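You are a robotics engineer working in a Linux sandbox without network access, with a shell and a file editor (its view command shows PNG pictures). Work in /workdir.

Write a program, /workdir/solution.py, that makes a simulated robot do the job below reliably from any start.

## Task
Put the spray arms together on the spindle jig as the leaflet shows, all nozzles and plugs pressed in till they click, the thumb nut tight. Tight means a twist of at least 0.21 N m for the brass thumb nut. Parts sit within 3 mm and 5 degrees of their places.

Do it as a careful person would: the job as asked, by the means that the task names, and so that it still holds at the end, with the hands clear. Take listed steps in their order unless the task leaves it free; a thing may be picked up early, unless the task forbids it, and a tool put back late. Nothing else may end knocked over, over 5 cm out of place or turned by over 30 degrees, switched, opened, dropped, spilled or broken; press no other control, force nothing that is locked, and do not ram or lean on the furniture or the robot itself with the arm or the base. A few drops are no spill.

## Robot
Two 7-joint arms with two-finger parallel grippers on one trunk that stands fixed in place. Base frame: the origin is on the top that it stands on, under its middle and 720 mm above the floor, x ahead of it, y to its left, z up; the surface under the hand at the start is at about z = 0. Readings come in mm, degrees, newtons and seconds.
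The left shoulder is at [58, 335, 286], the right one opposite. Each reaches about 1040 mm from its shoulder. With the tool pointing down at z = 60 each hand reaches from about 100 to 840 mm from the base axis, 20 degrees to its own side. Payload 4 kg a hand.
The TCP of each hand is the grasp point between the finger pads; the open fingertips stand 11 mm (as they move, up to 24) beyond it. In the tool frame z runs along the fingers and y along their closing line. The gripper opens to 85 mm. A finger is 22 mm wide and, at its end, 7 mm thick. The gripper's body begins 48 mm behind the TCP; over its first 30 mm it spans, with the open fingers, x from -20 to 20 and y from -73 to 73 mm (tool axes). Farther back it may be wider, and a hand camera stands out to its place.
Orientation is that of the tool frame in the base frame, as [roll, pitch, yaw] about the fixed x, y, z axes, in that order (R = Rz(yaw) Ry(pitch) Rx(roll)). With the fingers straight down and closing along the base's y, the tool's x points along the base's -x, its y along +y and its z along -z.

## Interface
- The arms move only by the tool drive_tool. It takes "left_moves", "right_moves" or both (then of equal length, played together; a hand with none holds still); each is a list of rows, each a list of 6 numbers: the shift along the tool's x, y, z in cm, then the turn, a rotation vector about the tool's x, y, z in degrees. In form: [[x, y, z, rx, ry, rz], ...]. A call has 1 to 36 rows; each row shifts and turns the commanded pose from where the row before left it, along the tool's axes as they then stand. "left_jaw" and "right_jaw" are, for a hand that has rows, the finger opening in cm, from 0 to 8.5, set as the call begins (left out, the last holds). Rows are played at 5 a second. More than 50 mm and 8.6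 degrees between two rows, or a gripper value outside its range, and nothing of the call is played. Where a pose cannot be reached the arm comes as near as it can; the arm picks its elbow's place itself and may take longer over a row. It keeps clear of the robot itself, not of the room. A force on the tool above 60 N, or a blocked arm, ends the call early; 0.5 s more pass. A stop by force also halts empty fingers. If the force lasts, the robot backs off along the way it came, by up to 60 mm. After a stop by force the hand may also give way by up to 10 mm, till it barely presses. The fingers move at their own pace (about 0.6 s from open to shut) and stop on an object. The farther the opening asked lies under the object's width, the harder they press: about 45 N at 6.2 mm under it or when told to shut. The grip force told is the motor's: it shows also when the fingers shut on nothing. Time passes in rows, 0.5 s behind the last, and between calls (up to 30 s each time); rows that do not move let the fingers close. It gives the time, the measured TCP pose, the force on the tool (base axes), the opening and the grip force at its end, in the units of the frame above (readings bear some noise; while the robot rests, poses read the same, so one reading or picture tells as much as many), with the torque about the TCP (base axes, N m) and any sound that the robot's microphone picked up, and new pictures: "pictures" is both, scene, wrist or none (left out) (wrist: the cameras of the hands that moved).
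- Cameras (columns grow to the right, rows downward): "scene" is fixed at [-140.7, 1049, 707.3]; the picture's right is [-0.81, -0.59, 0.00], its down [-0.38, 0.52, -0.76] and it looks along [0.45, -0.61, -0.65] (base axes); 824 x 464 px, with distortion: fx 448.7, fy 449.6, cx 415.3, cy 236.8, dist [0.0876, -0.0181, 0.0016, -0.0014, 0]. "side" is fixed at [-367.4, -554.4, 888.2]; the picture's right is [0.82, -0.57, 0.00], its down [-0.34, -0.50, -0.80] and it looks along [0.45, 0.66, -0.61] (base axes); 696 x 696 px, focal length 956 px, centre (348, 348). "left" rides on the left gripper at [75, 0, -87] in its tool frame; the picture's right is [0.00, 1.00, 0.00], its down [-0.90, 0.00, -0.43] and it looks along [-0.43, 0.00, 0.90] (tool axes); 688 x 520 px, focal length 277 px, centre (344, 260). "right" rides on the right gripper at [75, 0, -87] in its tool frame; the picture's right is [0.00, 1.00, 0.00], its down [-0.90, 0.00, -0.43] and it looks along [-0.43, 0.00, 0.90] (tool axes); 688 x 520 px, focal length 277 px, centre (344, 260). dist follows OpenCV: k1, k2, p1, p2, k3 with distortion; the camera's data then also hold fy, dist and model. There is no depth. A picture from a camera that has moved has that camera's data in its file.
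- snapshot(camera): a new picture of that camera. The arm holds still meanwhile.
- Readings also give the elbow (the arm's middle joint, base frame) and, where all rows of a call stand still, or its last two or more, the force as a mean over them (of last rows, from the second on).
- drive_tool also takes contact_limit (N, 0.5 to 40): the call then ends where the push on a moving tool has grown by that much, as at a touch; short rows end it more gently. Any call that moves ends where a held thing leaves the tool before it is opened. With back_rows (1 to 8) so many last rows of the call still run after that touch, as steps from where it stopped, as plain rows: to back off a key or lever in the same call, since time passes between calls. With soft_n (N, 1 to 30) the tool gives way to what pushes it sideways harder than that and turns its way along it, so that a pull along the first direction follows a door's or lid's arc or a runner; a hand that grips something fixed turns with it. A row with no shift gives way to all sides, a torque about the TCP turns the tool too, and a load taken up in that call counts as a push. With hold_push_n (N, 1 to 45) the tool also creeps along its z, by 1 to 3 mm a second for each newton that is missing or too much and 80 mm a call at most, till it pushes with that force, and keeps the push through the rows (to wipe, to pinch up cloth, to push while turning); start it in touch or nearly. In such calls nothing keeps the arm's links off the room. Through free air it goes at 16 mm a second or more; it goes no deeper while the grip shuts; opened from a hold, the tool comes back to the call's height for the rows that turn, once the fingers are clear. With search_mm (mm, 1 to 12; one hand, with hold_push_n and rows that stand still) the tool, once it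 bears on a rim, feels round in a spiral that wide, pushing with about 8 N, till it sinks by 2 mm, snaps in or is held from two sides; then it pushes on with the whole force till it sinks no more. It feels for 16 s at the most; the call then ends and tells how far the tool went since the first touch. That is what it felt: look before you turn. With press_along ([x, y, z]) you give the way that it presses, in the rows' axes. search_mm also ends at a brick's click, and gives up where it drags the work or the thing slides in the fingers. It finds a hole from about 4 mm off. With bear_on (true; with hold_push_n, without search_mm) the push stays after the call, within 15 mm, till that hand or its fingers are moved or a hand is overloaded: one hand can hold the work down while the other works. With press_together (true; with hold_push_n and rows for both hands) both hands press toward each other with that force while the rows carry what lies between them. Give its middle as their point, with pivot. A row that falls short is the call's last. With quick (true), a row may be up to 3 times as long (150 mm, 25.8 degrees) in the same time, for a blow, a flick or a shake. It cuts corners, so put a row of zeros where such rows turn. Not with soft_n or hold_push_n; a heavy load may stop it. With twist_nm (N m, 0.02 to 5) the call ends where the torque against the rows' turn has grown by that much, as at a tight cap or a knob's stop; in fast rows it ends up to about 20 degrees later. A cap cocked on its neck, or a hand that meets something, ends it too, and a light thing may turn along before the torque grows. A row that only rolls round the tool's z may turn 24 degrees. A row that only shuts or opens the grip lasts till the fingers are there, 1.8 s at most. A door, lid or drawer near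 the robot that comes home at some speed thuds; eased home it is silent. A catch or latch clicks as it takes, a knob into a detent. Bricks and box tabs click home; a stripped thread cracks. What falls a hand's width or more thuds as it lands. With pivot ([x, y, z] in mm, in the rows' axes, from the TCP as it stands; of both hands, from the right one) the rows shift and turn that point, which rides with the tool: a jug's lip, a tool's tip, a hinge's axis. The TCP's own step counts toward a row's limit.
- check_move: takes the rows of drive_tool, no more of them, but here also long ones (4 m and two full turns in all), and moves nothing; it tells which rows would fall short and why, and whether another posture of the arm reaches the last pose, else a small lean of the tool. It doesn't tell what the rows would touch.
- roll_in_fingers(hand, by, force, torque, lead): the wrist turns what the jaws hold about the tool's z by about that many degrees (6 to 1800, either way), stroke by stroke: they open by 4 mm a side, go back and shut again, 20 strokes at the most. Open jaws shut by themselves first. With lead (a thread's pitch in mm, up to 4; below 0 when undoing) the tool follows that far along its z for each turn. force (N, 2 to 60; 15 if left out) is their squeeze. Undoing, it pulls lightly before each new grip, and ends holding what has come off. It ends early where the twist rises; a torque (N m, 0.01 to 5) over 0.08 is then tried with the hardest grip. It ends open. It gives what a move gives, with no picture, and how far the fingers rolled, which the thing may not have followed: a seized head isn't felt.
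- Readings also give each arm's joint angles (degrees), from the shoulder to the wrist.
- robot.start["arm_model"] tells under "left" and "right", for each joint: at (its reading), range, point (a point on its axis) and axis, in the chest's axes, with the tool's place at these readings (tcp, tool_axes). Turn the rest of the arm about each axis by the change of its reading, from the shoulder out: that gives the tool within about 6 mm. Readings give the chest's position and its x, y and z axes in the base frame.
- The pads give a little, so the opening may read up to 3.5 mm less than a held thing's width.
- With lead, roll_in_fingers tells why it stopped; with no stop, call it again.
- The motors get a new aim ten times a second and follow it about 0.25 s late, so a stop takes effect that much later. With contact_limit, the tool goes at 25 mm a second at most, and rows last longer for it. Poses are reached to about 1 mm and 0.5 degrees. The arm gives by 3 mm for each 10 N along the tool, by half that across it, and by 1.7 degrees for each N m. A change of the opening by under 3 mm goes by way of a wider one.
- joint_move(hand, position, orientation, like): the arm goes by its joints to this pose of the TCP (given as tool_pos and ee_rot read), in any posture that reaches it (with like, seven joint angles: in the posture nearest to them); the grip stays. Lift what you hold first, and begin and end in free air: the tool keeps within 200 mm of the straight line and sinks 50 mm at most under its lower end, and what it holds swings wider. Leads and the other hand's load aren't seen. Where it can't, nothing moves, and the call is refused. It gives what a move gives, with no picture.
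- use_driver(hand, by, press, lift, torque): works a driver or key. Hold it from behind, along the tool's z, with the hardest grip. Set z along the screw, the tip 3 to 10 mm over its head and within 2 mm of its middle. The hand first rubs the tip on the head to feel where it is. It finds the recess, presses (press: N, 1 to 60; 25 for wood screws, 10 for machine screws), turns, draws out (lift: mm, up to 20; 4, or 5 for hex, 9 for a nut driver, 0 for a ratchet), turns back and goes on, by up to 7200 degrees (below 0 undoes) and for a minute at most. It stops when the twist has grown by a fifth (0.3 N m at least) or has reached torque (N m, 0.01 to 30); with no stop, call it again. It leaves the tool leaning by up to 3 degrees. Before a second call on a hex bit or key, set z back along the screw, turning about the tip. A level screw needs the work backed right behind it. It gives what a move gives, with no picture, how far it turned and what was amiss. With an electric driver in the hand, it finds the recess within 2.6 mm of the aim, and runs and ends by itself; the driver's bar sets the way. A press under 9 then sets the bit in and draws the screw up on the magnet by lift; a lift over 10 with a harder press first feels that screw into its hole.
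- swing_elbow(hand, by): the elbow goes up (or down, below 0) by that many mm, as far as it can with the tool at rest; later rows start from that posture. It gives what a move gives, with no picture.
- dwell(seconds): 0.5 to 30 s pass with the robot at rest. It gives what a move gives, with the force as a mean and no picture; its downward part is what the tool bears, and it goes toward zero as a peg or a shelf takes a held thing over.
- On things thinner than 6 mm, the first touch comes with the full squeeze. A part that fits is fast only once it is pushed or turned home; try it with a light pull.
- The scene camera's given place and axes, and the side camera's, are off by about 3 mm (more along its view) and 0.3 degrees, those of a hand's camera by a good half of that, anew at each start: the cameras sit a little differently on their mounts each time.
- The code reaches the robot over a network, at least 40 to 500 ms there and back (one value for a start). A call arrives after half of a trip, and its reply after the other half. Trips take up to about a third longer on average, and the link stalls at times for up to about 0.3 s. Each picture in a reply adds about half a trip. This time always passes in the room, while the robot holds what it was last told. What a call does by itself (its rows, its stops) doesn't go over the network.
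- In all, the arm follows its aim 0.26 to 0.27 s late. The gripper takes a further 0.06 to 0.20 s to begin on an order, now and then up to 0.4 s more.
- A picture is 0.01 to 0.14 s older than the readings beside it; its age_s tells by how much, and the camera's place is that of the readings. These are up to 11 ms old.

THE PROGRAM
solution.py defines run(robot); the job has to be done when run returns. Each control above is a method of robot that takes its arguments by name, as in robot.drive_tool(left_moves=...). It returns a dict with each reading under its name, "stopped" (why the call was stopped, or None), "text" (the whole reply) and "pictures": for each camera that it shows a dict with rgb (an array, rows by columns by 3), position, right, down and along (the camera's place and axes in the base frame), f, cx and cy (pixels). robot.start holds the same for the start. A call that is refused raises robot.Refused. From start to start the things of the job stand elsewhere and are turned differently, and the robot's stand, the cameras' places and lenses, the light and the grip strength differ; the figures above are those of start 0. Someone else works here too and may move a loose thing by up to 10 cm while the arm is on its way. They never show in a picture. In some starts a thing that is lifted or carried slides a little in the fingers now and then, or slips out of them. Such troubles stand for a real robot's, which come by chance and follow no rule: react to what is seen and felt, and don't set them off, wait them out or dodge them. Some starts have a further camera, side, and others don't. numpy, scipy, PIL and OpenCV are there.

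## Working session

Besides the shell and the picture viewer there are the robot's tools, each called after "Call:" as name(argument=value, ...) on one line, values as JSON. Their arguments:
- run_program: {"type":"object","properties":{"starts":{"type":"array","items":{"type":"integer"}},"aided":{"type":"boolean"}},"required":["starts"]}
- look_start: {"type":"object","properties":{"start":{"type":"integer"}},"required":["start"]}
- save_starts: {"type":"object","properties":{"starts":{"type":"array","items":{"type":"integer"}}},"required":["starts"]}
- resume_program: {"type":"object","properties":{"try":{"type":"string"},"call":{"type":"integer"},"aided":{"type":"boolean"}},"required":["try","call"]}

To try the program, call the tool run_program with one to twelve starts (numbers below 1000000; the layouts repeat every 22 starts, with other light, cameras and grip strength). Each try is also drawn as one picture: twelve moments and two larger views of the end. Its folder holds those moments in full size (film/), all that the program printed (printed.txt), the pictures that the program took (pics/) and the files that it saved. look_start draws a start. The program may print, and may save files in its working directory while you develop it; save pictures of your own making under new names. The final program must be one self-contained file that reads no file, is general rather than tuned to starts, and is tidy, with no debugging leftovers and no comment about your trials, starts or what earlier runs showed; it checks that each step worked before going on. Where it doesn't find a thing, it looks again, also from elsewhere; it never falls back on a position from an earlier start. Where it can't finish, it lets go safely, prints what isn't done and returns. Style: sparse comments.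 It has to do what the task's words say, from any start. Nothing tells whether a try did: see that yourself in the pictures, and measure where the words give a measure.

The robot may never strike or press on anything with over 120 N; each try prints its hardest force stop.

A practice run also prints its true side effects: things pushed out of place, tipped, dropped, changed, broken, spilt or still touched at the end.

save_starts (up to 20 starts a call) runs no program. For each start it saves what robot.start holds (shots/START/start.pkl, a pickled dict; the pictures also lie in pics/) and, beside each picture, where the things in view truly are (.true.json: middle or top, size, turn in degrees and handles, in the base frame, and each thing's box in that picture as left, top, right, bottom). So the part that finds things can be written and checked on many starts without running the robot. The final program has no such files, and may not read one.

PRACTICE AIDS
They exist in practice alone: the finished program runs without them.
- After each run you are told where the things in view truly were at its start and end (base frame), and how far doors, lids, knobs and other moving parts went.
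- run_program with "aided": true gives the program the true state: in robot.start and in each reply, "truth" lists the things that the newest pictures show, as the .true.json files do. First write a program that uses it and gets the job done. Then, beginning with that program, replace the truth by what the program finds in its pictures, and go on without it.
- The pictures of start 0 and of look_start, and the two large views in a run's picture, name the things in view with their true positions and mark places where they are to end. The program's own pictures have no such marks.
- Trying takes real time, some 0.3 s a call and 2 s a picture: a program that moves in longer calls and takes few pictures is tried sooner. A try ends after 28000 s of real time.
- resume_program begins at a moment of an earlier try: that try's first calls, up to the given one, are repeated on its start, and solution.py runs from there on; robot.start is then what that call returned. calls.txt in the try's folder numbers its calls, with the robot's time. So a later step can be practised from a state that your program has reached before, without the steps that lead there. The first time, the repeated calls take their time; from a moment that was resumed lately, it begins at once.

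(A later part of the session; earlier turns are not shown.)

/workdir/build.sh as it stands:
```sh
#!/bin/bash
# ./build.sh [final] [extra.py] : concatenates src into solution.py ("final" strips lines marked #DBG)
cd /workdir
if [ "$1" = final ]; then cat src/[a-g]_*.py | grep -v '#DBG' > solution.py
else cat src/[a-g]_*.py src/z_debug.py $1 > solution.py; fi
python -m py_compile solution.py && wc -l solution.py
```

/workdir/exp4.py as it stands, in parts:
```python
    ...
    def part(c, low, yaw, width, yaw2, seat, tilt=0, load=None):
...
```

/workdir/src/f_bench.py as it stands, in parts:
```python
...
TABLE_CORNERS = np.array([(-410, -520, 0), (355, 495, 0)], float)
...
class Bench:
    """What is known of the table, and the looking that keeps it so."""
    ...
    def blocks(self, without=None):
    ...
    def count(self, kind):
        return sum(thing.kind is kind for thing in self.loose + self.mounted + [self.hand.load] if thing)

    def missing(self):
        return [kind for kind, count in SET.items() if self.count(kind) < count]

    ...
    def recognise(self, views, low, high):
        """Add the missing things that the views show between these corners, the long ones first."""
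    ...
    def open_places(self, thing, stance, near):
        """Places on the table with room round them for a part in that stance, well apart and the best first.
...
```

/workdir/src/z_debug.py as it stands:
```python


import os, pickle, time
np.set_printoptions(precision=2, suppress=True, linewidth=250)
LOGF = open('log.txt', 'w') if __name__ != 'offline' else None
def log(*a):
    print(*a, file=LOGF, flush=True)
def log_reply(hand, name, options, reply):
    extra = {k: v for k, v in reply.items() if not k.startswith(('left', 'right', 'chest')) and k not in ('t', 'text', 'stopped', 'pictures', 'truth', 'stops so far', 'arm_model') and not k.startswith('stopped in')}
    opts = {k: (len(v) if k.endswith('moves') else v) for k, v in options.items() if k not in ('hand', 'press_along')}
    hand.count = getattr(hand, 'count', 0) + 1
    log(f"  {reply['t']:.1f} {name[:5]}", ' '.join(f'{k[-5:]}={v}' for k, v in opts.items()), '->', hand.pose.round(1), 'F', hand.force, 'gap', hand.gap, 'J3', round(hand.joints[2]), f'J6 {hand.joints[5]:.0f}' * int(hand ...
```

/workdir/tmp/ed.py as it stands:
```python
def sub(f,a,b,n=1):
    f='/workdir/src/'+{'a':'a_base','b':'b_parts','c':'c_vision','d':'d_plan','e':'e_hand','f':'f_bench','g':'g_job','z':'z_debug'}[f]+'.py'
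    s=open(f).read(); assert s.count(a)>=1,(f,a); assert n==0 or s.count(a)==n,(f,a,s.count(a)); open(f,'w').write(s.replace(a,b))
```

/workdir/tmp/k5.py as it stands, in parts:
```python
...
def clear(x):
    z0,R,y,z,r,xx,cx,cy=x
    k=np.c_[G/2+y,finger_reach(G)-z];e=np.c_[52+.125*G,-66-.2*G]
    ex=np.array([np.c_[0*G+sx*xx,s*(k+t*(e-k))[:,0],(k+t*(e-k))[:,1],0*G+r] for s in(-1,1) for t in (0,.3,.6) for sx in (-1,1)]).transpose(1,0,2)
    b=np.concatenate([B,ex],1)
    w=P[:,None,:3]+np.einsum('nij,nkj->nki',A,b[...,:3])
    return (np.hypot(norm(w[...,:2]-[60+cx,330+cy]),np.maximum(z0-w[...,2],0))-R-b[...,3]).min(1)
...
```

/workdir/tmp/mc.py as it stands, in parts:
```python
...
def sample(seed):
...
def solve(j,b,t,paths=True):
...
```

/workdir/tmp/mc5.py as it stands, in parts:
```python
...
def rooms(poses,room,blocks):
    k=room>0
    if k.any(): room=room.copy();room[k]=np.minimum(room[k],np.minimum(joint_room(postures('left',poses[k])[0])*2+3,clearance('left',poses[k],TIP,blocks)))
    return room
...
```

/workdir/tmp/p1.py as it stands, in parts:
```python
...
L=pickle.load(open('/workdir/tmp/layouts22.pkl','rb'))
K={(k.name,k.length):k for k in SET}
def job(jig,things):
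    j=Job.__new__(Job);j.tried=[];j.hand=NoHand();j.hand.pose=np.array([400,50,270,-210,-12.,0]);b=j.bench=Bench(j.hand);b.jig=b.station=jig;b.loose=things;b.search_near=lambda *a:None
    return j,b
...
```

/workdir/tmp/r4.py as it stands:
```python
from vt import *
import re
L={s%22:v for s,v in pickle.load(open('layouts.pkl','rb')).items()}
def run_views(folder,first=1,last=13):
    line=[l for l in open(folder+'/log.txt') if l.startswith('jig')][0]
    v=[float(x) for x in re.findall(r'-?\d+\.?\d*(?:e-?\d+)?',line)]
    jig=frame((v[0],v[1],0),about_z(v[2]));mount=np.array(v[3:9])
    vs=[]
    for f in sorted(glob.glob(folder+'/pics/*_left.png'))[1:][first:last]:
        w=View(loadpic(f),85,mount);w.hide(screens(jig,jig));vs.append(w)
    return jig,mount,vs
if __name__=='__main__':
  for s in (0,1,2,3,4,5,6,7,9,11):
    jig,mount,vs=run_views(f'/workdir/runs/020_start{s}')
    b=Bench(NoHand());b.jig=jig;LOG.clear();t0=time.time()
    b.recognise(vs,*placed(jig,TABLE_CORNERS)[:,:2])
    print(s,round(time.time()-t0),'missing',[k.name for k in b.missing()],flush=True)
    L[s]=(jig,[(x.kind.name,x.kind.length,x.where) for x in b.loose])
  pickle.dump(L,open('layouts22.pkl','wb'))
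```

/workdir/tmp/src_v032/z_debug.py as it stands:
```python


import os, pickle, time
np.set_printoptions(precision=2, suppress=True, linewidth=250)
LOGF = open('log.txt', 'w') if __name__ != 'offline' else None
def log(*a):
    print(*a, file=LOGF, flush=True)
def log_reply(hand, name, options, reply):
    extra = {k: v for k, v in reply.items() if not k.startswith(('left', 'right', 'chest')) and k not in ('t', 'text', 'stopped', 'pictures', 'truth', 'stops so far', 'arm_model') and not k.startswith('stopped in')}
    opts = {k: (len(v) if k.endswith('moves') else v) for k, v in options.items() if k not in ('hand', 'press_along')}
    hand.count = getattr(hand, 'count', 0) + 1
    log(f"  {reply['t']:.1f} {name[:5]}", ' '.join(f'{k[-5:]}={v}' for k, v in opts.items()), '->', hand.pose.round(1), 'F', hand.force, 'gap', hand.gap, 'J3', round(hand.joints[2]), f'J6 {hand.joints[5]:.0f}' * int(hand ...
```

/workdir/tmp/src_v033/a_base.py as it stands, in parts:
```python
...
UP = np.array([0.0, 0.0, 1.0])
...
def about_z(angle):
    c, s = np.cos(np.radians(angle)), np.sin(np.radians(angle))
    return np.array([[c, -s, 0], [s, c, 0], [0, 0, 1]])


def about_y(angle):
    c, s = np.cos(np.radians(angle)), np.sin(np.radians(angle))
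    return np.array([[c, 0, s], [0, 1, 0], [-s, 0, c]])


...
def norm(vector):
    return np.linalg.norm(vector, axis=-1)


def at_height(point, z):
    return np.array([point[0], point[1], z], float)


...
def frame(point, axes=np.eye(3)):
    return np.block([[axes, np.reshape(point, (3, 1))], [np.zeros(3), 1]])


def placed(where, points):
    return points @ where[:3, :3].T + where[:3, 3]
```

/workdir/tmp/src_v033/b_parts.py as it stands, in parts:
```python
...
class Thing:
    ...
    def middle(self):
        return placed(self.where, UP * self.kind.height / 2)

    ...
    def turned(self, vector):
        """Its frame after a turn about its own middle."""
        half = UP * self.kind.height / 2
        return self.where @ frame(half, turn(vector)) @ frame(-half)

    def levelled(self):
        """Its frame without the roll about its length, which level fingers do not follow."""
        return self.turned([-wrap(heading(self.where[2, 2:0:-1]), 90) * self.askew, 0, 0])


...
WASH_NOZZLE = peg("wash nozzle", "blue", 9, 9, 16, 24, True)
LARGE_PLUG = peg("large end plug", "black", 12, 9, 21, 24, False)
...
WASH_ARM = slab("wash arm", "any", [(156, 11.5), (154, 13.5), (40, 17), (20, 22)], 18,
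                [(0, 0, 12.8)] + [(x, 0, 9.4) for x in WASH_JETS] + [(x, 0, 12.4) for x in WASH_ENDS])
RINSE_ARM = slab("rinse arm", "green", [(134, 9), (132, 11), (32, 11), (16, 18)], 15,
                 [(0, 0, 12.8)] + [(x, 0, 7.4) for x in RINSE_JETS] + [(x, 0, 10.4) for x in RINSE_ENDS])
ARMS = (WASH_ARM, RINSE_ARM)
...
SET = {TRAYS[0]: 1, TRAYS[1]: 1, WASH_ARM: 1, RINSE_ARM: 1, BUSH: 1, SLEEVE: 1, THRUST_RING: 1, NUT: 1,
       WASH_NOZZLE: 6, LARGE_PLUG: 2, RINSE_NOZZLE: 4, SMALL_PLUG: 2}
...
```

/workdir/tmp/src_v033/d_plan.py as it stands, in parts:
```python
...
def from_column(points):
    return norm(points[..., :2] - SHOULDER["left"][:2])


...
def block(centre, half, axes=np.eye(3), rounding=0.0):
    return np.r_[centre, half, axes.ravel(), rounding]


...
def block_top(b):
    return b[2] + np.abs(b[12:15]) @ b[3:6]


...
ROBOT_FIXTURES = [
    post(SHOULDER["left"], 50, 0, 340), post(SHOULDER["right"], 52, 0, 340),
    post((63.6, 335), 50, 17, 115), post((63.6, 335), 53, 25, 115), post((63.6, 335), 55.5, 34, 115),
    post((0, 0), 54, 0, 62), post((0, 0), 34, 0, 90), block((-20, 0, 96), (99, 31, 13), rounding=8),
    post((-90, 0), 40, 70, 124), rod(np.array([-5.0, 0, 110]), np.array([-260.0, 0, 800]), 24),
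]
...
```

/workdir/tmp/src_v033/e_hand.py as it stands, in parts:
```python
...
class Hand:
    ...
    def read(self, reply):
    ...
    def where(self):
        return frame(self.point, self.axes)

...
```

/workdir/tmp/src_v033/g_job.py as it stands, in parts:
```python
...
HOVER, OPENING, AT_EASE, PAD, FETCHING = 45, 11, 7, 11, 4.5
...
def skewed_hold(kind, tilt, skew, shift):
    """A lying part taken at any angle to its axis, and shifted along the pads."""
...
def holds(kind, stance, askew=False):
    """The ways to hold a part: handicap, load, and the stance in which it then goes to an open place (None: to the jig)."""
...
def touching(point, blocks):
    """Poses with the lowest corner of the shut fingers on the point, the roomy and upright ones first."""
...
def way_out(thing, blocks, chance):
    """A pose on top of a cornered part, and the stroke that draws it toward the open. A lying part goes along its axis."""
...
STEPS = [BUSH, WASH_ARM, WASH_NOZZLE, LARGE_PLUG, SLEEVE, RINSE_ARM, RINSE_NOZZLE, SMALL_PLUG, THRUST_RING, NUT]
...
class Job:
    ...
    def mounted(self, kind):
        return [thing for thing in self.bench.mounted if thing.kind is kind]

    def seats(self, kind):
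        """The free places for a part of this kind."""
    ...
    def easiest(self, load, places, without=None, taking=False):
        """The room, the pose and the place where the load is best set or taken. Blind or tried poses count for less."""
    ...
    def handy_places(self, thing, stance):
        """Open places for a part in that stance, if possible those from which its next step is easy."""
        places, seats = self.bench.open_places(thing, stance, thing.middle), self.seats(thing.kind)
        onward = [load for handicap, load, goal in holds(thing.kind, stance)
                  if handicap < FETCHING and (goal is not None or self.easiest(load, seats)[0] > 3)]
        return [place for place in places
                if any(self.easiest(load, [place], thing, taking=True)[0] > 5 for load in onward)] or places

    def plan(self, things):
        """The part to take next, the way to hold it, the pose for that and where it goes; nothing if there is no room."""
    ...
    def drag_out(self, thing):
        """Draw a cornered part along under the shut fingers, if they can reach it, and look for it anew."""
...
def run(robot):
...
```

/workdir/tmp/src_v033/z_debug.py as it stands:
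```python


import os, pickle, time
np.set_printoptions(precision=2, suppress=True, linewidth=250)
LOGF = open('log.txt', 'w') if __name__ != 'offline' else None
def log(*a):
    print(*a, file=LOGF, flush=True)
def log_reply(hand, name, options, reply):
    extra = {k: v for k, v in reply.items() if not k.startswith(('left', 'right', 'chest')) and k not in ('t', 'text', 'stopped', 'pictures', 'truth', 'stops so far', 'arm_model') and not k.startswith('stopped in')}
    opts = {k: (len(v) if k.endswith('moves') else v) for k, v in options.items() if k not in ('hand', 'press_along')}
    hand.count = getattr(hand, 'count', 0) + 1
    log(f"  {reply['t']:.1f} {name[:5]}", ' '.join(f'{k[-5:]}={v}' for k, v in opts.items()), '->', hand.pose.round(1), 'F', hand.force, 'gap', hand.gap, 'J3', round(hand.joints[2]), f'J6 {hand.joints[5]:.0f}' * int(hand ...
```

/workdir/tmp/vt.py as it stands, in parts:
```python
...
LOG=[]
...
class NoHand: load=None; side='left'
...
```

```bash
cd /workdir/tmp; cat > w1.py <<'E'
from vt import *
def lying(k,mid,yaw): return Thing(k,frame(np.array(mid,float),about_z(yaw)@about_y(90))@frame(-UP*k.height/2))
def bench(j):
    b=Bench(NoHand());b.jig=b.station=frame((*j,0));b.mounted=[Thing(WASH_ARM,b.jig@frame(UP*32,about_z(90)))];return b
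for name,j,t in (('wall',(344.9,320.3),lying(LARGE_PLUG,(696.3,592,10.5),105)),('column',(345.1,269.9),lying(WASH_NOZZLE,(118.6,315,8),90))):
    b=bench(j);blocks=b.blocks()
    corners=placed(t.where,np.vstack(t.kind.solids));crown=at_height(placed(t.where,UP*(t.kind.stem+t.kind.height)/2),corners[:,2].max())
    print(name,crown,len(touching(crown,blocks)))
    for dz in (0,):
        m=[[len(touching(crown+[dx,dy,dz],blocks)) for dx in (-12,-8,-4,0,4,8,12)] for dy in (-30,-15,0,15,30)]
        print(np.array(m))
E
python w1.py; grep "TRUTH\|TROUBLE\|^plan\|^put\|found rinse arm" ../runs/032_start18/log.txt | tail -22 | cut -c1-140
```

```text
wall [695.14 596.35  21.  ] 0
[[42 32  9  0  0  0  0]
 [59 42 11  0  0  0  0]
 [77 50 13  0  0  0  0]
 [84 51 12  0  0  0  0]
 [89 51 12  0  0  0  0]]
column [118.6 319.5  16. ] 0
[[ 0  0 16 42 53 50 62]
 [ 0  0  0  0  2 30 48]
 [ 0  0  0  0  0  0 21]
 [ 0  0  0  0  0  0  4]
 [ 0  0  0  0  0  0 14]]
   TRUTH rinse arm [([336.0, 189.0, 56.0], 47)]
found rinse arm [333.5 184.8  50.1] 0.46 1
plan rinse arm [333.54 184.8   50.11] room 7.0 [384.84 180.71  60.46 169.63   8.93   0.  ] stance 1 relay
TROUBLE the rinse arm slipped out of the fingers
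   TRUTH rinse arm [([341.0, 188.0, 53.0], 141)]
found rinse arm [341.8 184.   57.8] 0.56 -1
plan rinse arm [341.76 183.98  57.82] room 7.0 [388.25 173.1   57.98 161.32   8.31  -0.  ] stance -1 relay
put rinse arm [414.7  660.05  15.  ] room 7.0 [ 426.36  703.57   28.81 -105.    -10.      0.  ]
plan rinse arm [414.7  660.05  15.  ] room 7.0 [412.53 651.97  27.52  75.    40.     0.  ] stance -1 relay
   TRUTH rinse arm [([411.0, 661.0, 8.0], 180)]
found rinse arm [411.  660.8  15. ] 0.66 -1
TROUBLE the rinse arm was not where it had been seen
plan rinse arm [411.05 660.77  15.  ] room 7.0 [ 411.05  660.77   25.78 -105.97   -0.      0.  ] stance -1 relay
put rinse arm [414.72 720.05  15.  ] room 7.0 [415.17 719.59  25.8  -45.    -0.     0.  ]
plan rinse arm [414.72 720.05  15.  ] room 7.0 [418.98 715.78  28.15 135.    32.     0.  ] stance -1 relay
put rinse arm [407.53 662.25 134.  ] room 7.0 [395.22 666.02 139.74 162.94 -58.     0.  ]
TROUBLE there is no room to grip the rinse arm
TROUBLE there is no room to grip the rinse arm
TROUBLE there is no room to grip the rinse arm
TROUBLE there is no room to grip the rinse arm
TROUBLE there is no room to grip the rinse arm
TROUBLE there is no room to grip the rinse arm
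```

```bash
cd /workdir/tmp; cat mc.py; cat p1.py | head -30
```

```text
from p1 import *
def sample(seed):
    rng=np.random.default_rng(seed);s=int(rng.integers(22));jig,ts=L[s]
    j,b=job(jig,[Thing(K[n,l],w) for n,l,w in ts])
    order=[k for k in STEPS for _ in range(SET[k])]
    n=rng.choice([i for i,k in enumerate(order) if not k.length]);kind=order[n]
    for i,k in enumerate(order[:n+1]):
        own=sorted([t for t in b.loose if t.kind is k],key=lambda t:from_column(t.middle))
        src=own[0].middle if own else np.array([400,50,0.])
        if own: b.loose.remove(own[0])
        seat=j.seats(k)[0]
        if i<n: b.mounted.append(Thing(k,seat))
    p=(src+rng.uniform()*(seat[:3,3]-src))[:2]
    stance=rng.choice([0,1,-1],p=[.8,.08,.12]) if kind.stem else rng.choice([0,1],p=[.6,.4]) if kind is SLEEVE else 1
    if kind is NUT: stance=rng.choice([1,-1])
    a=rng.uniform(0,360);d=rng.exponential(70 if stance==0 else 30);yaw=a+90+rng.normal()*15
    def make(p,yaw,z):
        return Thing(kind,frame(np.r_[p,z+(kind.height if stance else kind.width)/2],about_z(yaw)@about_y(90-90*stance))@frame(-UP*kind.height/2))
    def gap(t,z):
        pts=placed(t.where,np.vstack(kind.solids));return distances(pts,[x for x in blocks if block_top(x)>z+1]).min()
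    blocks=b.blocks()
    for _ in range(200):
        z=b.floor(np.r_[p,15])
        if gap(make(p,yaw,z),z)>0: break
        p=p+rng.normal(size=2)*12
    for _ in range(int(d/2)):
        q=p+2*about_z(a)[:2,0];z2=min(z,b.floor(np.r_[q,15]))
        if z2<z: q=q+16*about_z(a)[:2,0]
        if gap(make(q,yaw,z2),z2)<0: break
        p,z=q,z2
    return s,j,b,make(p,yaw,z)
def solve(j,b,t,paths=True):
    out=[];b.loose.append(t)
    for rep in range(5):
        LOG.clear()
        try: thing,load,pose,places=j.plan([t])
        except ValueError as e: return out+["NOROOM"]
        j.hand.pose=np.r_[t.middle[:2]*.3+[280,230],230,heading(t.middle-SHOULDER['left'])+100,0,0]
        out.append(float(LOG[-1][4]))
        if paths and find_path('left',j.hand.pose,backed(pose,HOVER),hand_balls(load.width+OPENING),b.blocks()) is None: return out+['NOPATH1']
        j.hand.pose=backed(pose,HOVER);b.loose.remove(thing)
        r2,p2,seat=j.easiest(load,places or j.seats(t.kind));lift=lift_over(t.kind,seat);j.tried.append(p2)
        if paths and find_path('left',j.hand.pose,raised(p2,lift),np.r_[hand_balls(load.width),thing_balls(load)],b.blocks()) is None: return out+['NOPATH2']
        if not places: return out
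        t=Thing(t.kind,seat);b.loose.append(t)
    return out+['LOOP']
if __name__=='__main__':
    seeds=range(int(sys.argv[1]),int(sys.argv[2]),2) if len(sys.argv)==3 else map(int,sys.argv[1:])
    for seed in seeds:
        s,j,b,t=sample(seed);t0=time.time();o=solve(j,b,t)
        print(seed,'L',s,t.kind.name,'abs',t.middle.round(),'jig',(t.middle-b.jig[:3,3])[:2].round(),'st',t.stance,round(heading(t.where[:,2])),o,round(time.time()-t0),flush=True)
from vt import *
L=pickle.load(open('/workdir/tmp/layouts22.pkl','rb'))
K={(k.name,k.length):k for k in SET}
def job(jig,things):
    j=Job.__new__(Job);j.tried=[];j.hand=NoHand();j.hand.pose=np.array([400,50,270,-210,-12.,0]);b=j.bench=Bench(j.hand);b.jig=b.station=jig;b.loose=things;b.search_near=lambda *a:None
    return j,b
def dry(jig,things,paths=True):
    j,b=job(jig,things)
    out=[]
    for kind in STEPS:
        for _ in range(SET[kind]):
          for rep in range(3):
            ts=[t for t in b.loose if t.kind is kind]
            if not ts:
                b.mounted.append(Thing(kind,j.seats(kind)[0]));break
            LOG.clear()
            try: thing,load,pose,places=j.plan(ts)
            except ValueError as e:
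                out.append(f'!!{kind.name} {ts[0].middle.round()}');b.mounted.append(Thing(kind,j.seats(kind)[0]));break
            room=LOG[-1][4];note=' RELAY'*bool(places)
            if paths and find_path('left',j.hand.pose,backed(pose,HOVER),hand_balls(load.width+OPENING),b.blocks()) is None: note+=' NOPATH1'
            j.hand.pose=backed(pose,HOVER);b.loose.remove(thing)
            r2,p2,seat=j.easiest(load,places or j.seats(kind));lift=lift_over(kind,seat)
            if paths and find_path('left',j.hand.pose,raised(p2,lift),np.r_[hand_balls(load.width),thing_balls(load)],b.blocks()) is None: note+=' NOPATH2'
            j.hand.pose=raised(p2,max(lift,35))
            if room<5 or note: out.append(f'{kind.name.replace(" ","")[:7]}{thing.middle[:2].round()} t{pose[4]:.0f} r{room:.1f}{note}')
            if places: b.loose.append(Thing(kind,seat))
            else: b.mounted.append(Thing(kind,seat));break
    return out
if __name__=='__main__':
```

```bash
cd /workdir/tmp; cat > mc2.py <<'E'
from mc import *
import mc,p1,vt
G=Job.plan.__globals__
def shrink(blocks,d):
    out=[]
    for x in blocks:
        x=x.copy()
        if block_top(x)>1: x[3:6]=np.maximum(x[3:6]-d,0.5);x[15]=min(max(x[15]-d,0),x[3],x[4])
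        out.append(x)
    return out
plain=G['fetching_holds']
def wide(kind,stance):
    w=plain(kind,stance)
    if stance==0 and not kind.length:
        w=w+[(3+abs(np.sin(np.radians(2*skew))),skewed_hold(kind,tilt,skew,shift)) for tilt,skew,shift in itertools.product((15,-15,30,-30,44,-45),range(0,360,30),(8,-8))]
    return w
for seed in range(int(sys.argv[1]),600,2):
    s,j,b,t=sample(seed);b.loose.append(t)
    if j.plan([t]): continue
    res=[];bl=b.blocks
    for d in (0,2,4):
        b.blocks=lambda without=None:shrink(bl(without),d)
        G['fetching_holds']=plain
        r='G' if d and j.plan([t]) else '-'
        G['fetching_holds']=wide
        r+='W' if t.stance==0 and j.plan([t]) else '-'
        G['fetching_holds']=plain
        r+='D' if way_out(t,b.blocks(t),b.chance) else '-'
        res.append(r)
    print(seed,t.kind.name[:11],t.middle.round().astype(int),'J',(t.middle-b.jig[:3,3])[:2].round().astype(int),'col',round(from_column(t.middle)),'st',t.stance,*res,flush=True)
E
(timeout 560 python mc2.py 0 > mc2_0.txt 2>&1 &) ; timeout 560 python mc2.py 1 > mc2_1.txt 2>&1; cat mc2_0.txt mc2_1.txt | sort -n
```

```text
1 spacer slee [320 406  22] J [-26  36] col 271 st 0 --- --D --D
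5 small end p [215 341  19] J [-130  -29] col 156 st 0 --D GWD GWD
7 rinse nozzl [223 399  17] J [-73 -21] col 177 st 0 --D --D --D
8 wash nozzle [355 162  18] J [  10 -108] col 339 st 0 --- --- ---
11 wash nozzle [265 366  18] J [-80  -5] col 208 st 0 --D -WD GWD
12 wash nozzle [339 242  18] J [ -6 -28] col 293 st 0 --- --- ---
14 small end p [197 348   9] J [-149  -21] col 138 st 0 --D --D -WD
15 rinse nozzl [453 399   7] J [158 -21] col 399 st 0 --D --D --D
21 small end p [201 252   9] J [-145  -18] col 161 st 0 --D --D GWD
27 rinse nozzl [314 155   7] J [  19 -165] col 308 st 0 -WD GWD GWD
28 small end p [499 310   9] J [154 -60] col 439 st 0 --D --D -WD
44 wash nozzle [202 423   8] J [-143   53] col 170 st 0 --D -WD GWD
47 rinse nozzl [493 345   7] J [148 -25] col 434 st 0 --D --D GWD
50 small end p [224 359  19] J [-121  -11] col 167 st 0 --- --- --D
58 wash nozzle [373 478  18] J [ 28 108] col 346 st 0 --- --D --D
59 rinse nozzl [236 343  17] J [-109  -27] col 177 st 0 -WD GWD GWD
60 wash nozzle [694 704   8] J [349 335] col 736 st 0 --D --D -WD
61 wash nozzle [318 282  18] J [22 13] col 262 st 0 --- --- -WD
62 rinse nozzl [122 329   7] J [-174   59] col 62 st 0 --- --- ---
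63 rinse nozzl [257 369  17] J [-88  -1] col 201 st 0 --- --D --D
70 wash nozzle [498 523   8] J [153 153] col 479 st 0 -WD GWD GWD
78 large end p [329 264  20] J [ -16 -107] col 277 st 0 --- --- ---
82 thumb nut [359 239  19] J [ 14 -31] col 313 st -1 --- --- ---
89 rinse nozzl [264 252  17] J [-30 -68] col 219 st 0 --D --D --D
94 wash nozzle [382 327  18] J [87  7] col 322 st 0 --D -WD GWD
95 spacer slee [328 286  22] J [33 17] col 272 st 0 -WD -WD GWD
98 thrust ring [385 239  14] J [ 40 -31] col 337 st 1 --D --D --D
104 small end p [500 181   9] J [155 -89] col 465 st 0 --D -WD GWD
105 rinse nozzl [257 265  17] J [-89  -5] col 207 st 0 --- --D --D
108 small end p [430 231   9] J [135 -89] col 383 st 0 --D --D GWD
112 wash nozzle [331 354  18] J [-15  85] col 272 st 0 --- --- ---
116 wash nozzle [316 403  22] J [-29 133] col 267 st -1 --D --D G-D
118 thrust ring [281 291  14] J [-14 -28] col 224 st 1 --- --- ---
119 thumb nut [309 168  19] J [  13 -102] col 297 st -1 --- --- ---
122 small end p [151 256   9] J [-144  -64] col 117 st 0 --D --D GWD
124 small end p [193 280  12] J [-152  -40] col 142 st -1 --D G-D G-D
131 rinse nozzl [218 263   7] J [-128 -107] col 171 st 0 --D --D GWD
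132 wash nozzle [274 339  18] J [-21  19] col 214 st 0 --- --- ---
138 rinse nozzl [226 353  17] J [-119  -17] col 168 st 0 --D --D --D
141 rinse nozzl [380 319  17] J [85 -1] col 320 st 0 --D --D --D
149 wash nozzle [181 379   8] J [-164  109] col 130 st 0 -WD GWD GWD
154 rinse nozzl [198 260   7] J [-147  -10] col 155 st 0 --D --D GWD
155 wash nozzle [368 468  18] J [23 98] col 338 st 0 --- --D --D
158 thumb nut [306 169  19] J [  10 -101] col 294 st 1 --- --- ---
```

```bash
cd /workdir/tmp; pkill -f mc2.py; cat > e3.py <<'E'
from ed import sub
sub('g','range(0, 360, 30), (0, 4, -4))','range(0, 360, 30), (0, 4, -4, 8, -8))')
sub('d','''def block_top(b):
    return b[2] + np.abs(b[12:15]) @ b[3:6]
''','''def block_top(b):
    return b[2] + np.abs(b[12:15]) @ b[3:6]


def shrunk(b, by):
    return b - block(np.zeros(3), np.full(3, by), np.zeros((3, 3)), by)
''')
sub('f','''        self.chance = np.random.default_rng(0)

    def blocks(self, without=None):
''','''        self.chance, self.leeway = np.random.default_rng(0), 0

    def blocks(self, without=None):
        """The obstacles. They are drawn generously, and the leeway takes some of that back for a cornered part."""
''')
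sub('f','''        return ROBOT_FIXTURES + self.parked + fixed + things
''','''        return [shrunk(b, self.leeway * (block_top(b) > 1)) for b in ROBOT_FIXTURES + self.parked + fixed + things]
''')
sub('g','''                self.drag_out(things[0])
            raise''','''                self.drag_out(things[0])
            bench.leeway = min(bench.leeway + 1.5, 4)
            raise''')
sub('g','''        self.tried, bench.cleared = [], []
''','''        self.tried, bench.cleared, bench.leeway = [], [], 0
''')
sub('g','troubles.count(troubles[-1]) > 5','troubles.count(troubles[-1]) > 7')
E
python e3.py; cat > w2.py <<'E'
from p1 import *
def lying(k,mid,yaw): return Thing(k,frame(np.array(mid,float),about_z(yaw)@about_y(90))@frame(-UP*k.height/2))
def state(s,upto):
    jig,ts=L[s];j,b=job(jig,[Thing(K[n,l],w) for n,l,w in ts])
    for k in STEPS:
        if k is upto: break
        for _ in range(SET[k]): b.mounted.append(Thing(k,j.seats(k)[0]))
        b.loose=[t for t in b.loose if t.kind is not k]
    b.loose=[t for t in b.loose if t.kind is not upto]
    return j,b
def attempt(name,j,b,t):
    b.loose.append(t)
    for d in (0,1.5,3,4):
        b.leeway=d;LOG.clear();t0=time.time();p=j.plan([t])
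        print(name,d,LOG[-1][4:6] if p else None,'drag',None if t.kind.length else way_out(t,b.blocks(t),b.chance),round(time.time()-t0))
if __name__=='__main__':
    attempt('wall',*state(19,LARGE_PLUG),lying(LARGE_PLUG,(696.3,592,10.5),105))
    attempt('column',*state(4,WASH_NOZZLE),lying(WASH_NOZZLE,(118.6,315,8),90))
    j,b=state(18,RINSE_ARM)
    for yaw in (163,-17):
        t=Thing(RINSE_ARM,frame((407.5,662.2,134),about_z(yaw)@about_y(90)));print(t.middle)
        attempt('standing',*state(18,RINSE_ARM),t)
E
timeout 550 python w2.py
```

```text
wall 0 None drag None 4
wall 1.5 None drag (array([678.14, 594.45,  41.59, 210.  , -60.  ,  30.  ]), array([-28.93,  34.47,   0.  ,   0.  ,   0.  ,   0.  ])) 2
wall 3 None drag (array([678.23, 598.91,  41.59, 195.  , -60.  ,  30.  ]), array([-28.93,  34.47,   0.  ,   0.  ,   0.  ,   0.  ])) 3
wall 4 (np.float64(0.9), array([678.12, 598.04,  25.93, 165.  , -45.  ,   0.  ])) drag (array([678.23, 598.91,  41.59, 195.  , -60.  ,  30.  ]), array([-28.93,  34.47,   0.  ,   0.  ,   0.  ,   0.  ])) 6
column 0 None drag None 3
column 1.5 None drag None 3
column 3 None drag None 4
column 4 None drag None 3
[400.33 664.39 134.  ]
standing 0 (np.float64(7.0), array([381.18, 670.25, 142.36, 163.  , -50.  ,   0.  ])) drag None 1
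standing 1.5 (np.float64(7.0), array([381.18, 670.25, 142.36, 163.  , -50.  ,   0.  ])) drag None 1
standing 3 (np.float64(7.0), array([381.18, 670.25, 142.36, 163.  , -50.  ,   0.  ])) drag None 2
standing 4 (np.float64(7.0), array([381.18, 670.25, 142.36, 163.  , -50.  ,   0.  ])) drag None 1
[414.67 660.01 134.  ]
standing 0 (np.float64(1.6), array([430.37, 655.21, 147.4 , 163.  ,  30.  ,   0.  ])) drag None 1
standing 1.5 (np.float64(2.9), array([430.37, 655.21, 147.4 , 163.  ,  30.  ,   0.  ])) drag None 1
standing 3 (np.float64(2.9), array([430.37, 655.21, 147.4 , 163.  ,  30.  ,   0.  ])) drag None 1
standing 4 None drag None 1
```

```bash
cd /workdir/tmp; cat > e4.py <<'E'
from ed import sub
sub('f','''                places += [frame(spots[k], about_z(yaw)) for yaw in ([yaws[rooms[k].argmax()]] if stance else sides)]
''','''                roomy = [yaws[i] for i in np.argsort(-rooms[k])[:4] if rooms[k, i] > 22]
                places += [frame(spots[k], about_z(yaw)) for yaw in (roomy if stance else sides)]
''')
E
python e4.py; cat > w3.py <<'E'
from w2 import *
t=Thing(RINSE_ARM,frame((407.5,662.2,134),about_z(-17)@about_y(90)))
attempt('standing',*state(18,RINSE_ARM),t)
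j,b=state(18,RINSE_ARM);b.loose.append(t)
for hc,load,st in holds(t.kind,0):
    pl=b.open_places(t,st,t.middle)
    print(hc,st,'pick',round(j.easiest(load,[t.levelled()],t,taking=True)[0],1),'put',round(j.easiest(load,pl,t)[0],1),len(pl),len(j.handy_places(t,st)))
E
timeout 550 python w3.py
```

```text
standing 0 (np.float64(2.0), array([430.37, 655.21, 147.4 , 163.  ,  30.  ,   0.  ])) drag None 1
standing 1.5 (np.float64(2.9), array([430.37, 655.21, 147.4 , 163.  ,  30.  ,   0.  ])) drag None 2
standing 3 (np.float64(2.9), array([430.37, 655.21, 147.4 , 163.  ,  30.  ,   0.  ])) drag None 2
standing 4 (np.float64(2.0), array([430.37, 655.21, 147.4 , 163.  ,  30.  ,   0.  ])) drag None 1
0 1 pick -15.2 put 7.0 54 54
0.3 1 pick -53.1 put 7.0 54 54
0.6 1 pick -78.0 put 7.0 54 54
0.6 1 pick 7.0 put 2.0 54 54
1 1 pick -35.1 put 7.0 54 54
```

```bash
cd /workdir/tmp; cat > e5.py <<'E'
from ed import sub
sub('g','''        places, seats = self.bench.open_places(thing, stance, thing.middle), self.seats(thing.kind)
        onward = [load for handicap, load, goal in holds(thing.kind, stance)
                  if handicap < FETCHING and (goal is not None or self.easiest(load, seats)[0] > 3)]
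''','''        places = self.bench.open_places(thing, stance, thing.middle)
        goals = self.seats(thing.kind) if stance > 0 else self.bench.open_places(thing, stance + 1, thing.middle)
        onward = [load for handicap, load, _ in holds(thing.kind, stance)
                  if handicap < FETCHING and self.easiest(load, goals, thing)[0] > 3]
''')
E
python e5.py; cat > w4.py <<'E'
from mc import *
from w2 import state
for s in range(int(sys.argv[1]),22,2):
  for kind in ARMS:
    j,b=state(s,kind);src=[w for n,l,w in L[s][1] if n==kind.name][0]
    t=Thing(kind,Thing(kind,src).turned([180,0,0]));t0=time.time()
    print(s,kind.name,solve(j,b,t,False),round(time.time()-t0),end=' | ',flush=True)
E
(timeout 560 python w4.py 0 > w4_0.txt 2>&1 &) ; timeout 560 python w4.py 1 > w4_1.txt 2>&1; sleep 20; cat w4_0.txt w4_1.txt
```

```text
0 wash arm [7.0, 7.0, 7.0, 7.0] 5 | 0 rinse arm [7.0, 7.0, 7.0] 5 | 2 wash arm [7.0, 7.0, 7.0] 3 | 2 rinse arm [7.0, 7.0, 7.0] 4 | 4 wash arm [7.0, 7.0, 7.0] 4 | 4 rinse arm [3.9, 7.0, 7.0] 5 | 6 wash arm [7.0, 7.0, 7.0, 7.0] 6 | 6 rinse arm [7.0, 7.0, 7.0] 4 | 8 wash arm [7.0, 7.0, 7.0] 3 | 8 rinse arm [6.9, 7.0, 7.0] 5 | 10 wash arm [7.0, 7.0, 7.0] 5 | 10 rinse arm [7.0, 7.0, 7.0] 5 | 12 wash arm [7.0, 7.0, 7.0] 4 | 12 rinse arm [7.0, 7.0, 7.0, 7.0] 9 | 14 wash arm [7.0, 7.0, 7.0] 4 | 14 rinse arm [7.0, 7.0, 7.0] 6 | 16 wash arm [7.0, 7.0, 7.0] 8 | 16 rinse arm [5.9, 7.0, 7.0] 8 | 18 wash arm [7.0, 7.0, 7.0, 7.0] 5 | 18 rinse arm [7.0, 7.0, 7.0, 7.0] 8 | 20 wash arm [7.0, 7.0, 7.0] 7 | 20 rinse arm [6.9, 7.0, 7.0, 7.0] 12 | 1 wash arm [7.0, 7.0, 7.0, 7.0] 9 | 1 rinse arm [7.0, 7.0, 7.0] 7 | 3 wash arm [7.0, 7.0, 4.4] 5 | 3 rinse arm [7.0, 7.0, 7.0] 7 | 5 wash arm [7.0, 7.0, 7.0, 7.0] 6 | 5 rinse arm [7.0, 5.2, 7.0, 7.0] 6 | 7 wash arm [7.0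, 7.0, 7.0, 7.0] 4 | 7 rinse arm [7.0, 7.0, 7.0] 4 | 9 wash arm [7.0, 7.0, 7.0, 7.0, 2.2] 7 | 9 rinse arm [7.0, 7.0, 7.0] 5 | 11 wash arm [7.0, 6.7, 6.6] 7 | 11 rinse arm [7.0, 7.0, 7.0] 6 | 13 wash arm [7.0, 7.0, 7.0] 4 | 13 rinse arm [4.4, 7.0, 7.0] 6 | 15 wash arm [7.0, 7.0, 7.0] 3 | 15 rinse arm [7.0, 7.0, 7.0] 4 | 17 wash arm [7.0, 7.0, 6.4] 4 | 17 rinse arm [7.0, 7.0, 7.0] 5 | 19 wash arm [7.0, 7.0, 7.0, 7.0] 6 | 19 rinse arm [7.0, 7.0, 7.0] 5 | 21 wash arm [7.0, 7.0, 7.0] 5 | 21 rinse arm [7.0, 7.0, 7.0] 7 | 
```

```bash
cd /workdir/tmp; cat > r5.py <<'E'
from r4 import *
for folder in sorted(glob.glob(f'/workdir/runs/{sys.argv[1]}_start*')):
    lines=open(folder+'/log.txt').read().split('\n');k=next(i for i,l in enumerate(lines) if l.startswith('found'))
    n=sum(l.strip()=='look' for l in lines[:k])
    jig,mount,vs=run_views(folder,n-12,n)
    b=Bench(NoHand());b.jig=b.station=jig;LOG.clear();t0=time.time()
    b.recognise(vs,*placed(jig,TABLE_CORNERS)[:,:2])
    old=[]
    for l in lines[k:]:
        if not l.startswith(('found','   spare')): break
        if l.startswith('found'): old.append((l[6:l.index('[')].strip(),np.array([float(x) for x in l[l.index('[')+1:l.index(']')].split()])))
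    diff=[(t.kind.name,t.middle.round(),t.stance) for t in b.loose if t.stance!=1 or not any(n==t.kind.name and norm(p-t.where[:3,3])<1.5 for n,p in old)]
    print(folder[-8:],len(old),len(b.loose),round(time.time()-t0),diff,[k.name for k in b.missing()],end=' | ',flush=True)
E
(timeout 560 python r5.py 029 > r5_0.txt 2>&1 &) ; timeout 560 python r5.py 030 > r5_1.txt 2>&1; sleep 15; cat r5_0.txt r5_1.txt
```

```text
_start44 22 22 53 [] [] | _start45 22 22 62 [] [] | _start46 22 22 72 [] [] | _start47 22 22 64 [] [] | _start48 22 22 43 [] [] | _start49 22 22 49 [] [] | _start50 22 22 58 [] [] | _start51 22 22 63 [] [] | _start52 22 22 49 [] [] | _start56 22 22 45 [] [] | _start57 22 22 46 [] [] | _start58 22 22 48 [] [] | _start59 22 22 57 [] [] | _start60 22 22 44 [] [] | _start61 22 22 62 [] [] | _start62 22 22 67 [] [] | _start63 22 22 43 [] [] | _start64 22 22 56 [] [] | _start65 22 22 43 [] [] | 
```

```bash
cd /workdir/tmp; pkill -f r5.py; cat > r6.py <<'E'
from r4 import *
import cProfile,pstats
jig,mount,vs=run_views('/workdir/runs/030_start56',1,13)
b=Bench(NoHand());b.jig=b.station=jig
cProfile.run('b.recognise(vs,*placed(jig,TABLE_CORNERS)[:,:2])','p.out')
pstats.Stats('p.out').sort_stats('cumtime').print_stats(16)
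E
python r6.py | tail -21 | cut -c1-130
```

```text
   List reduced from 278 to 16 due to restriction <16>

   ncalls  tottime  percall  cumtime  percall filename:lineno(function)
        1    0.000    0.000   43.306   43.306 {built-in method builtins.exec}
        1    0.000    0.000   43.305   43.305 <string>:1(<module>)
        1    0.005    0.005   43.305   43.305 <string>:1113(recognise)
       12    0.017    0.001   27.557    2.296 <string>:1090(candidates)
       12    0.084    0.007   24.981    2.082 <string>:442(proposals)
       12    3.577    0.298   15.447    1.287 <string>:411(edge_field)
      266    0.003    0.000   10.951    0.041 <string>:1072(measure)
      266    0.329    0.001    8.613    0.032 <string>:311(fit)
    45302    3.144    0.000    8.430    0.000 <string>:247(pixels)
    19297    1.318    0.000    8.423    0.000 <string>:251(shows)
      248    8.218    0.033    8.218    0.033 {matchTemplate}
    68307    2.860    0.000    7.958    0.000 <string>:243(local)
       45    0.001    0.000    7.118    0.158 <string>:1077(reconsider)
    82840    0.349    0.000    6.186    0.000 <string>:239(camera)
     4578    0.894    0.000    5.739    0.001 <string>:266(contours)
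    89253    0.380    0.000    5.349    0.000 <string>:64(frame)
```

```bash
cd /workdir; ./build.sh tmp/x_drop3.py; rm -rf tmp/src_v035; cp -r src tmp/src_v035
```

```text
1780 solution.py
```

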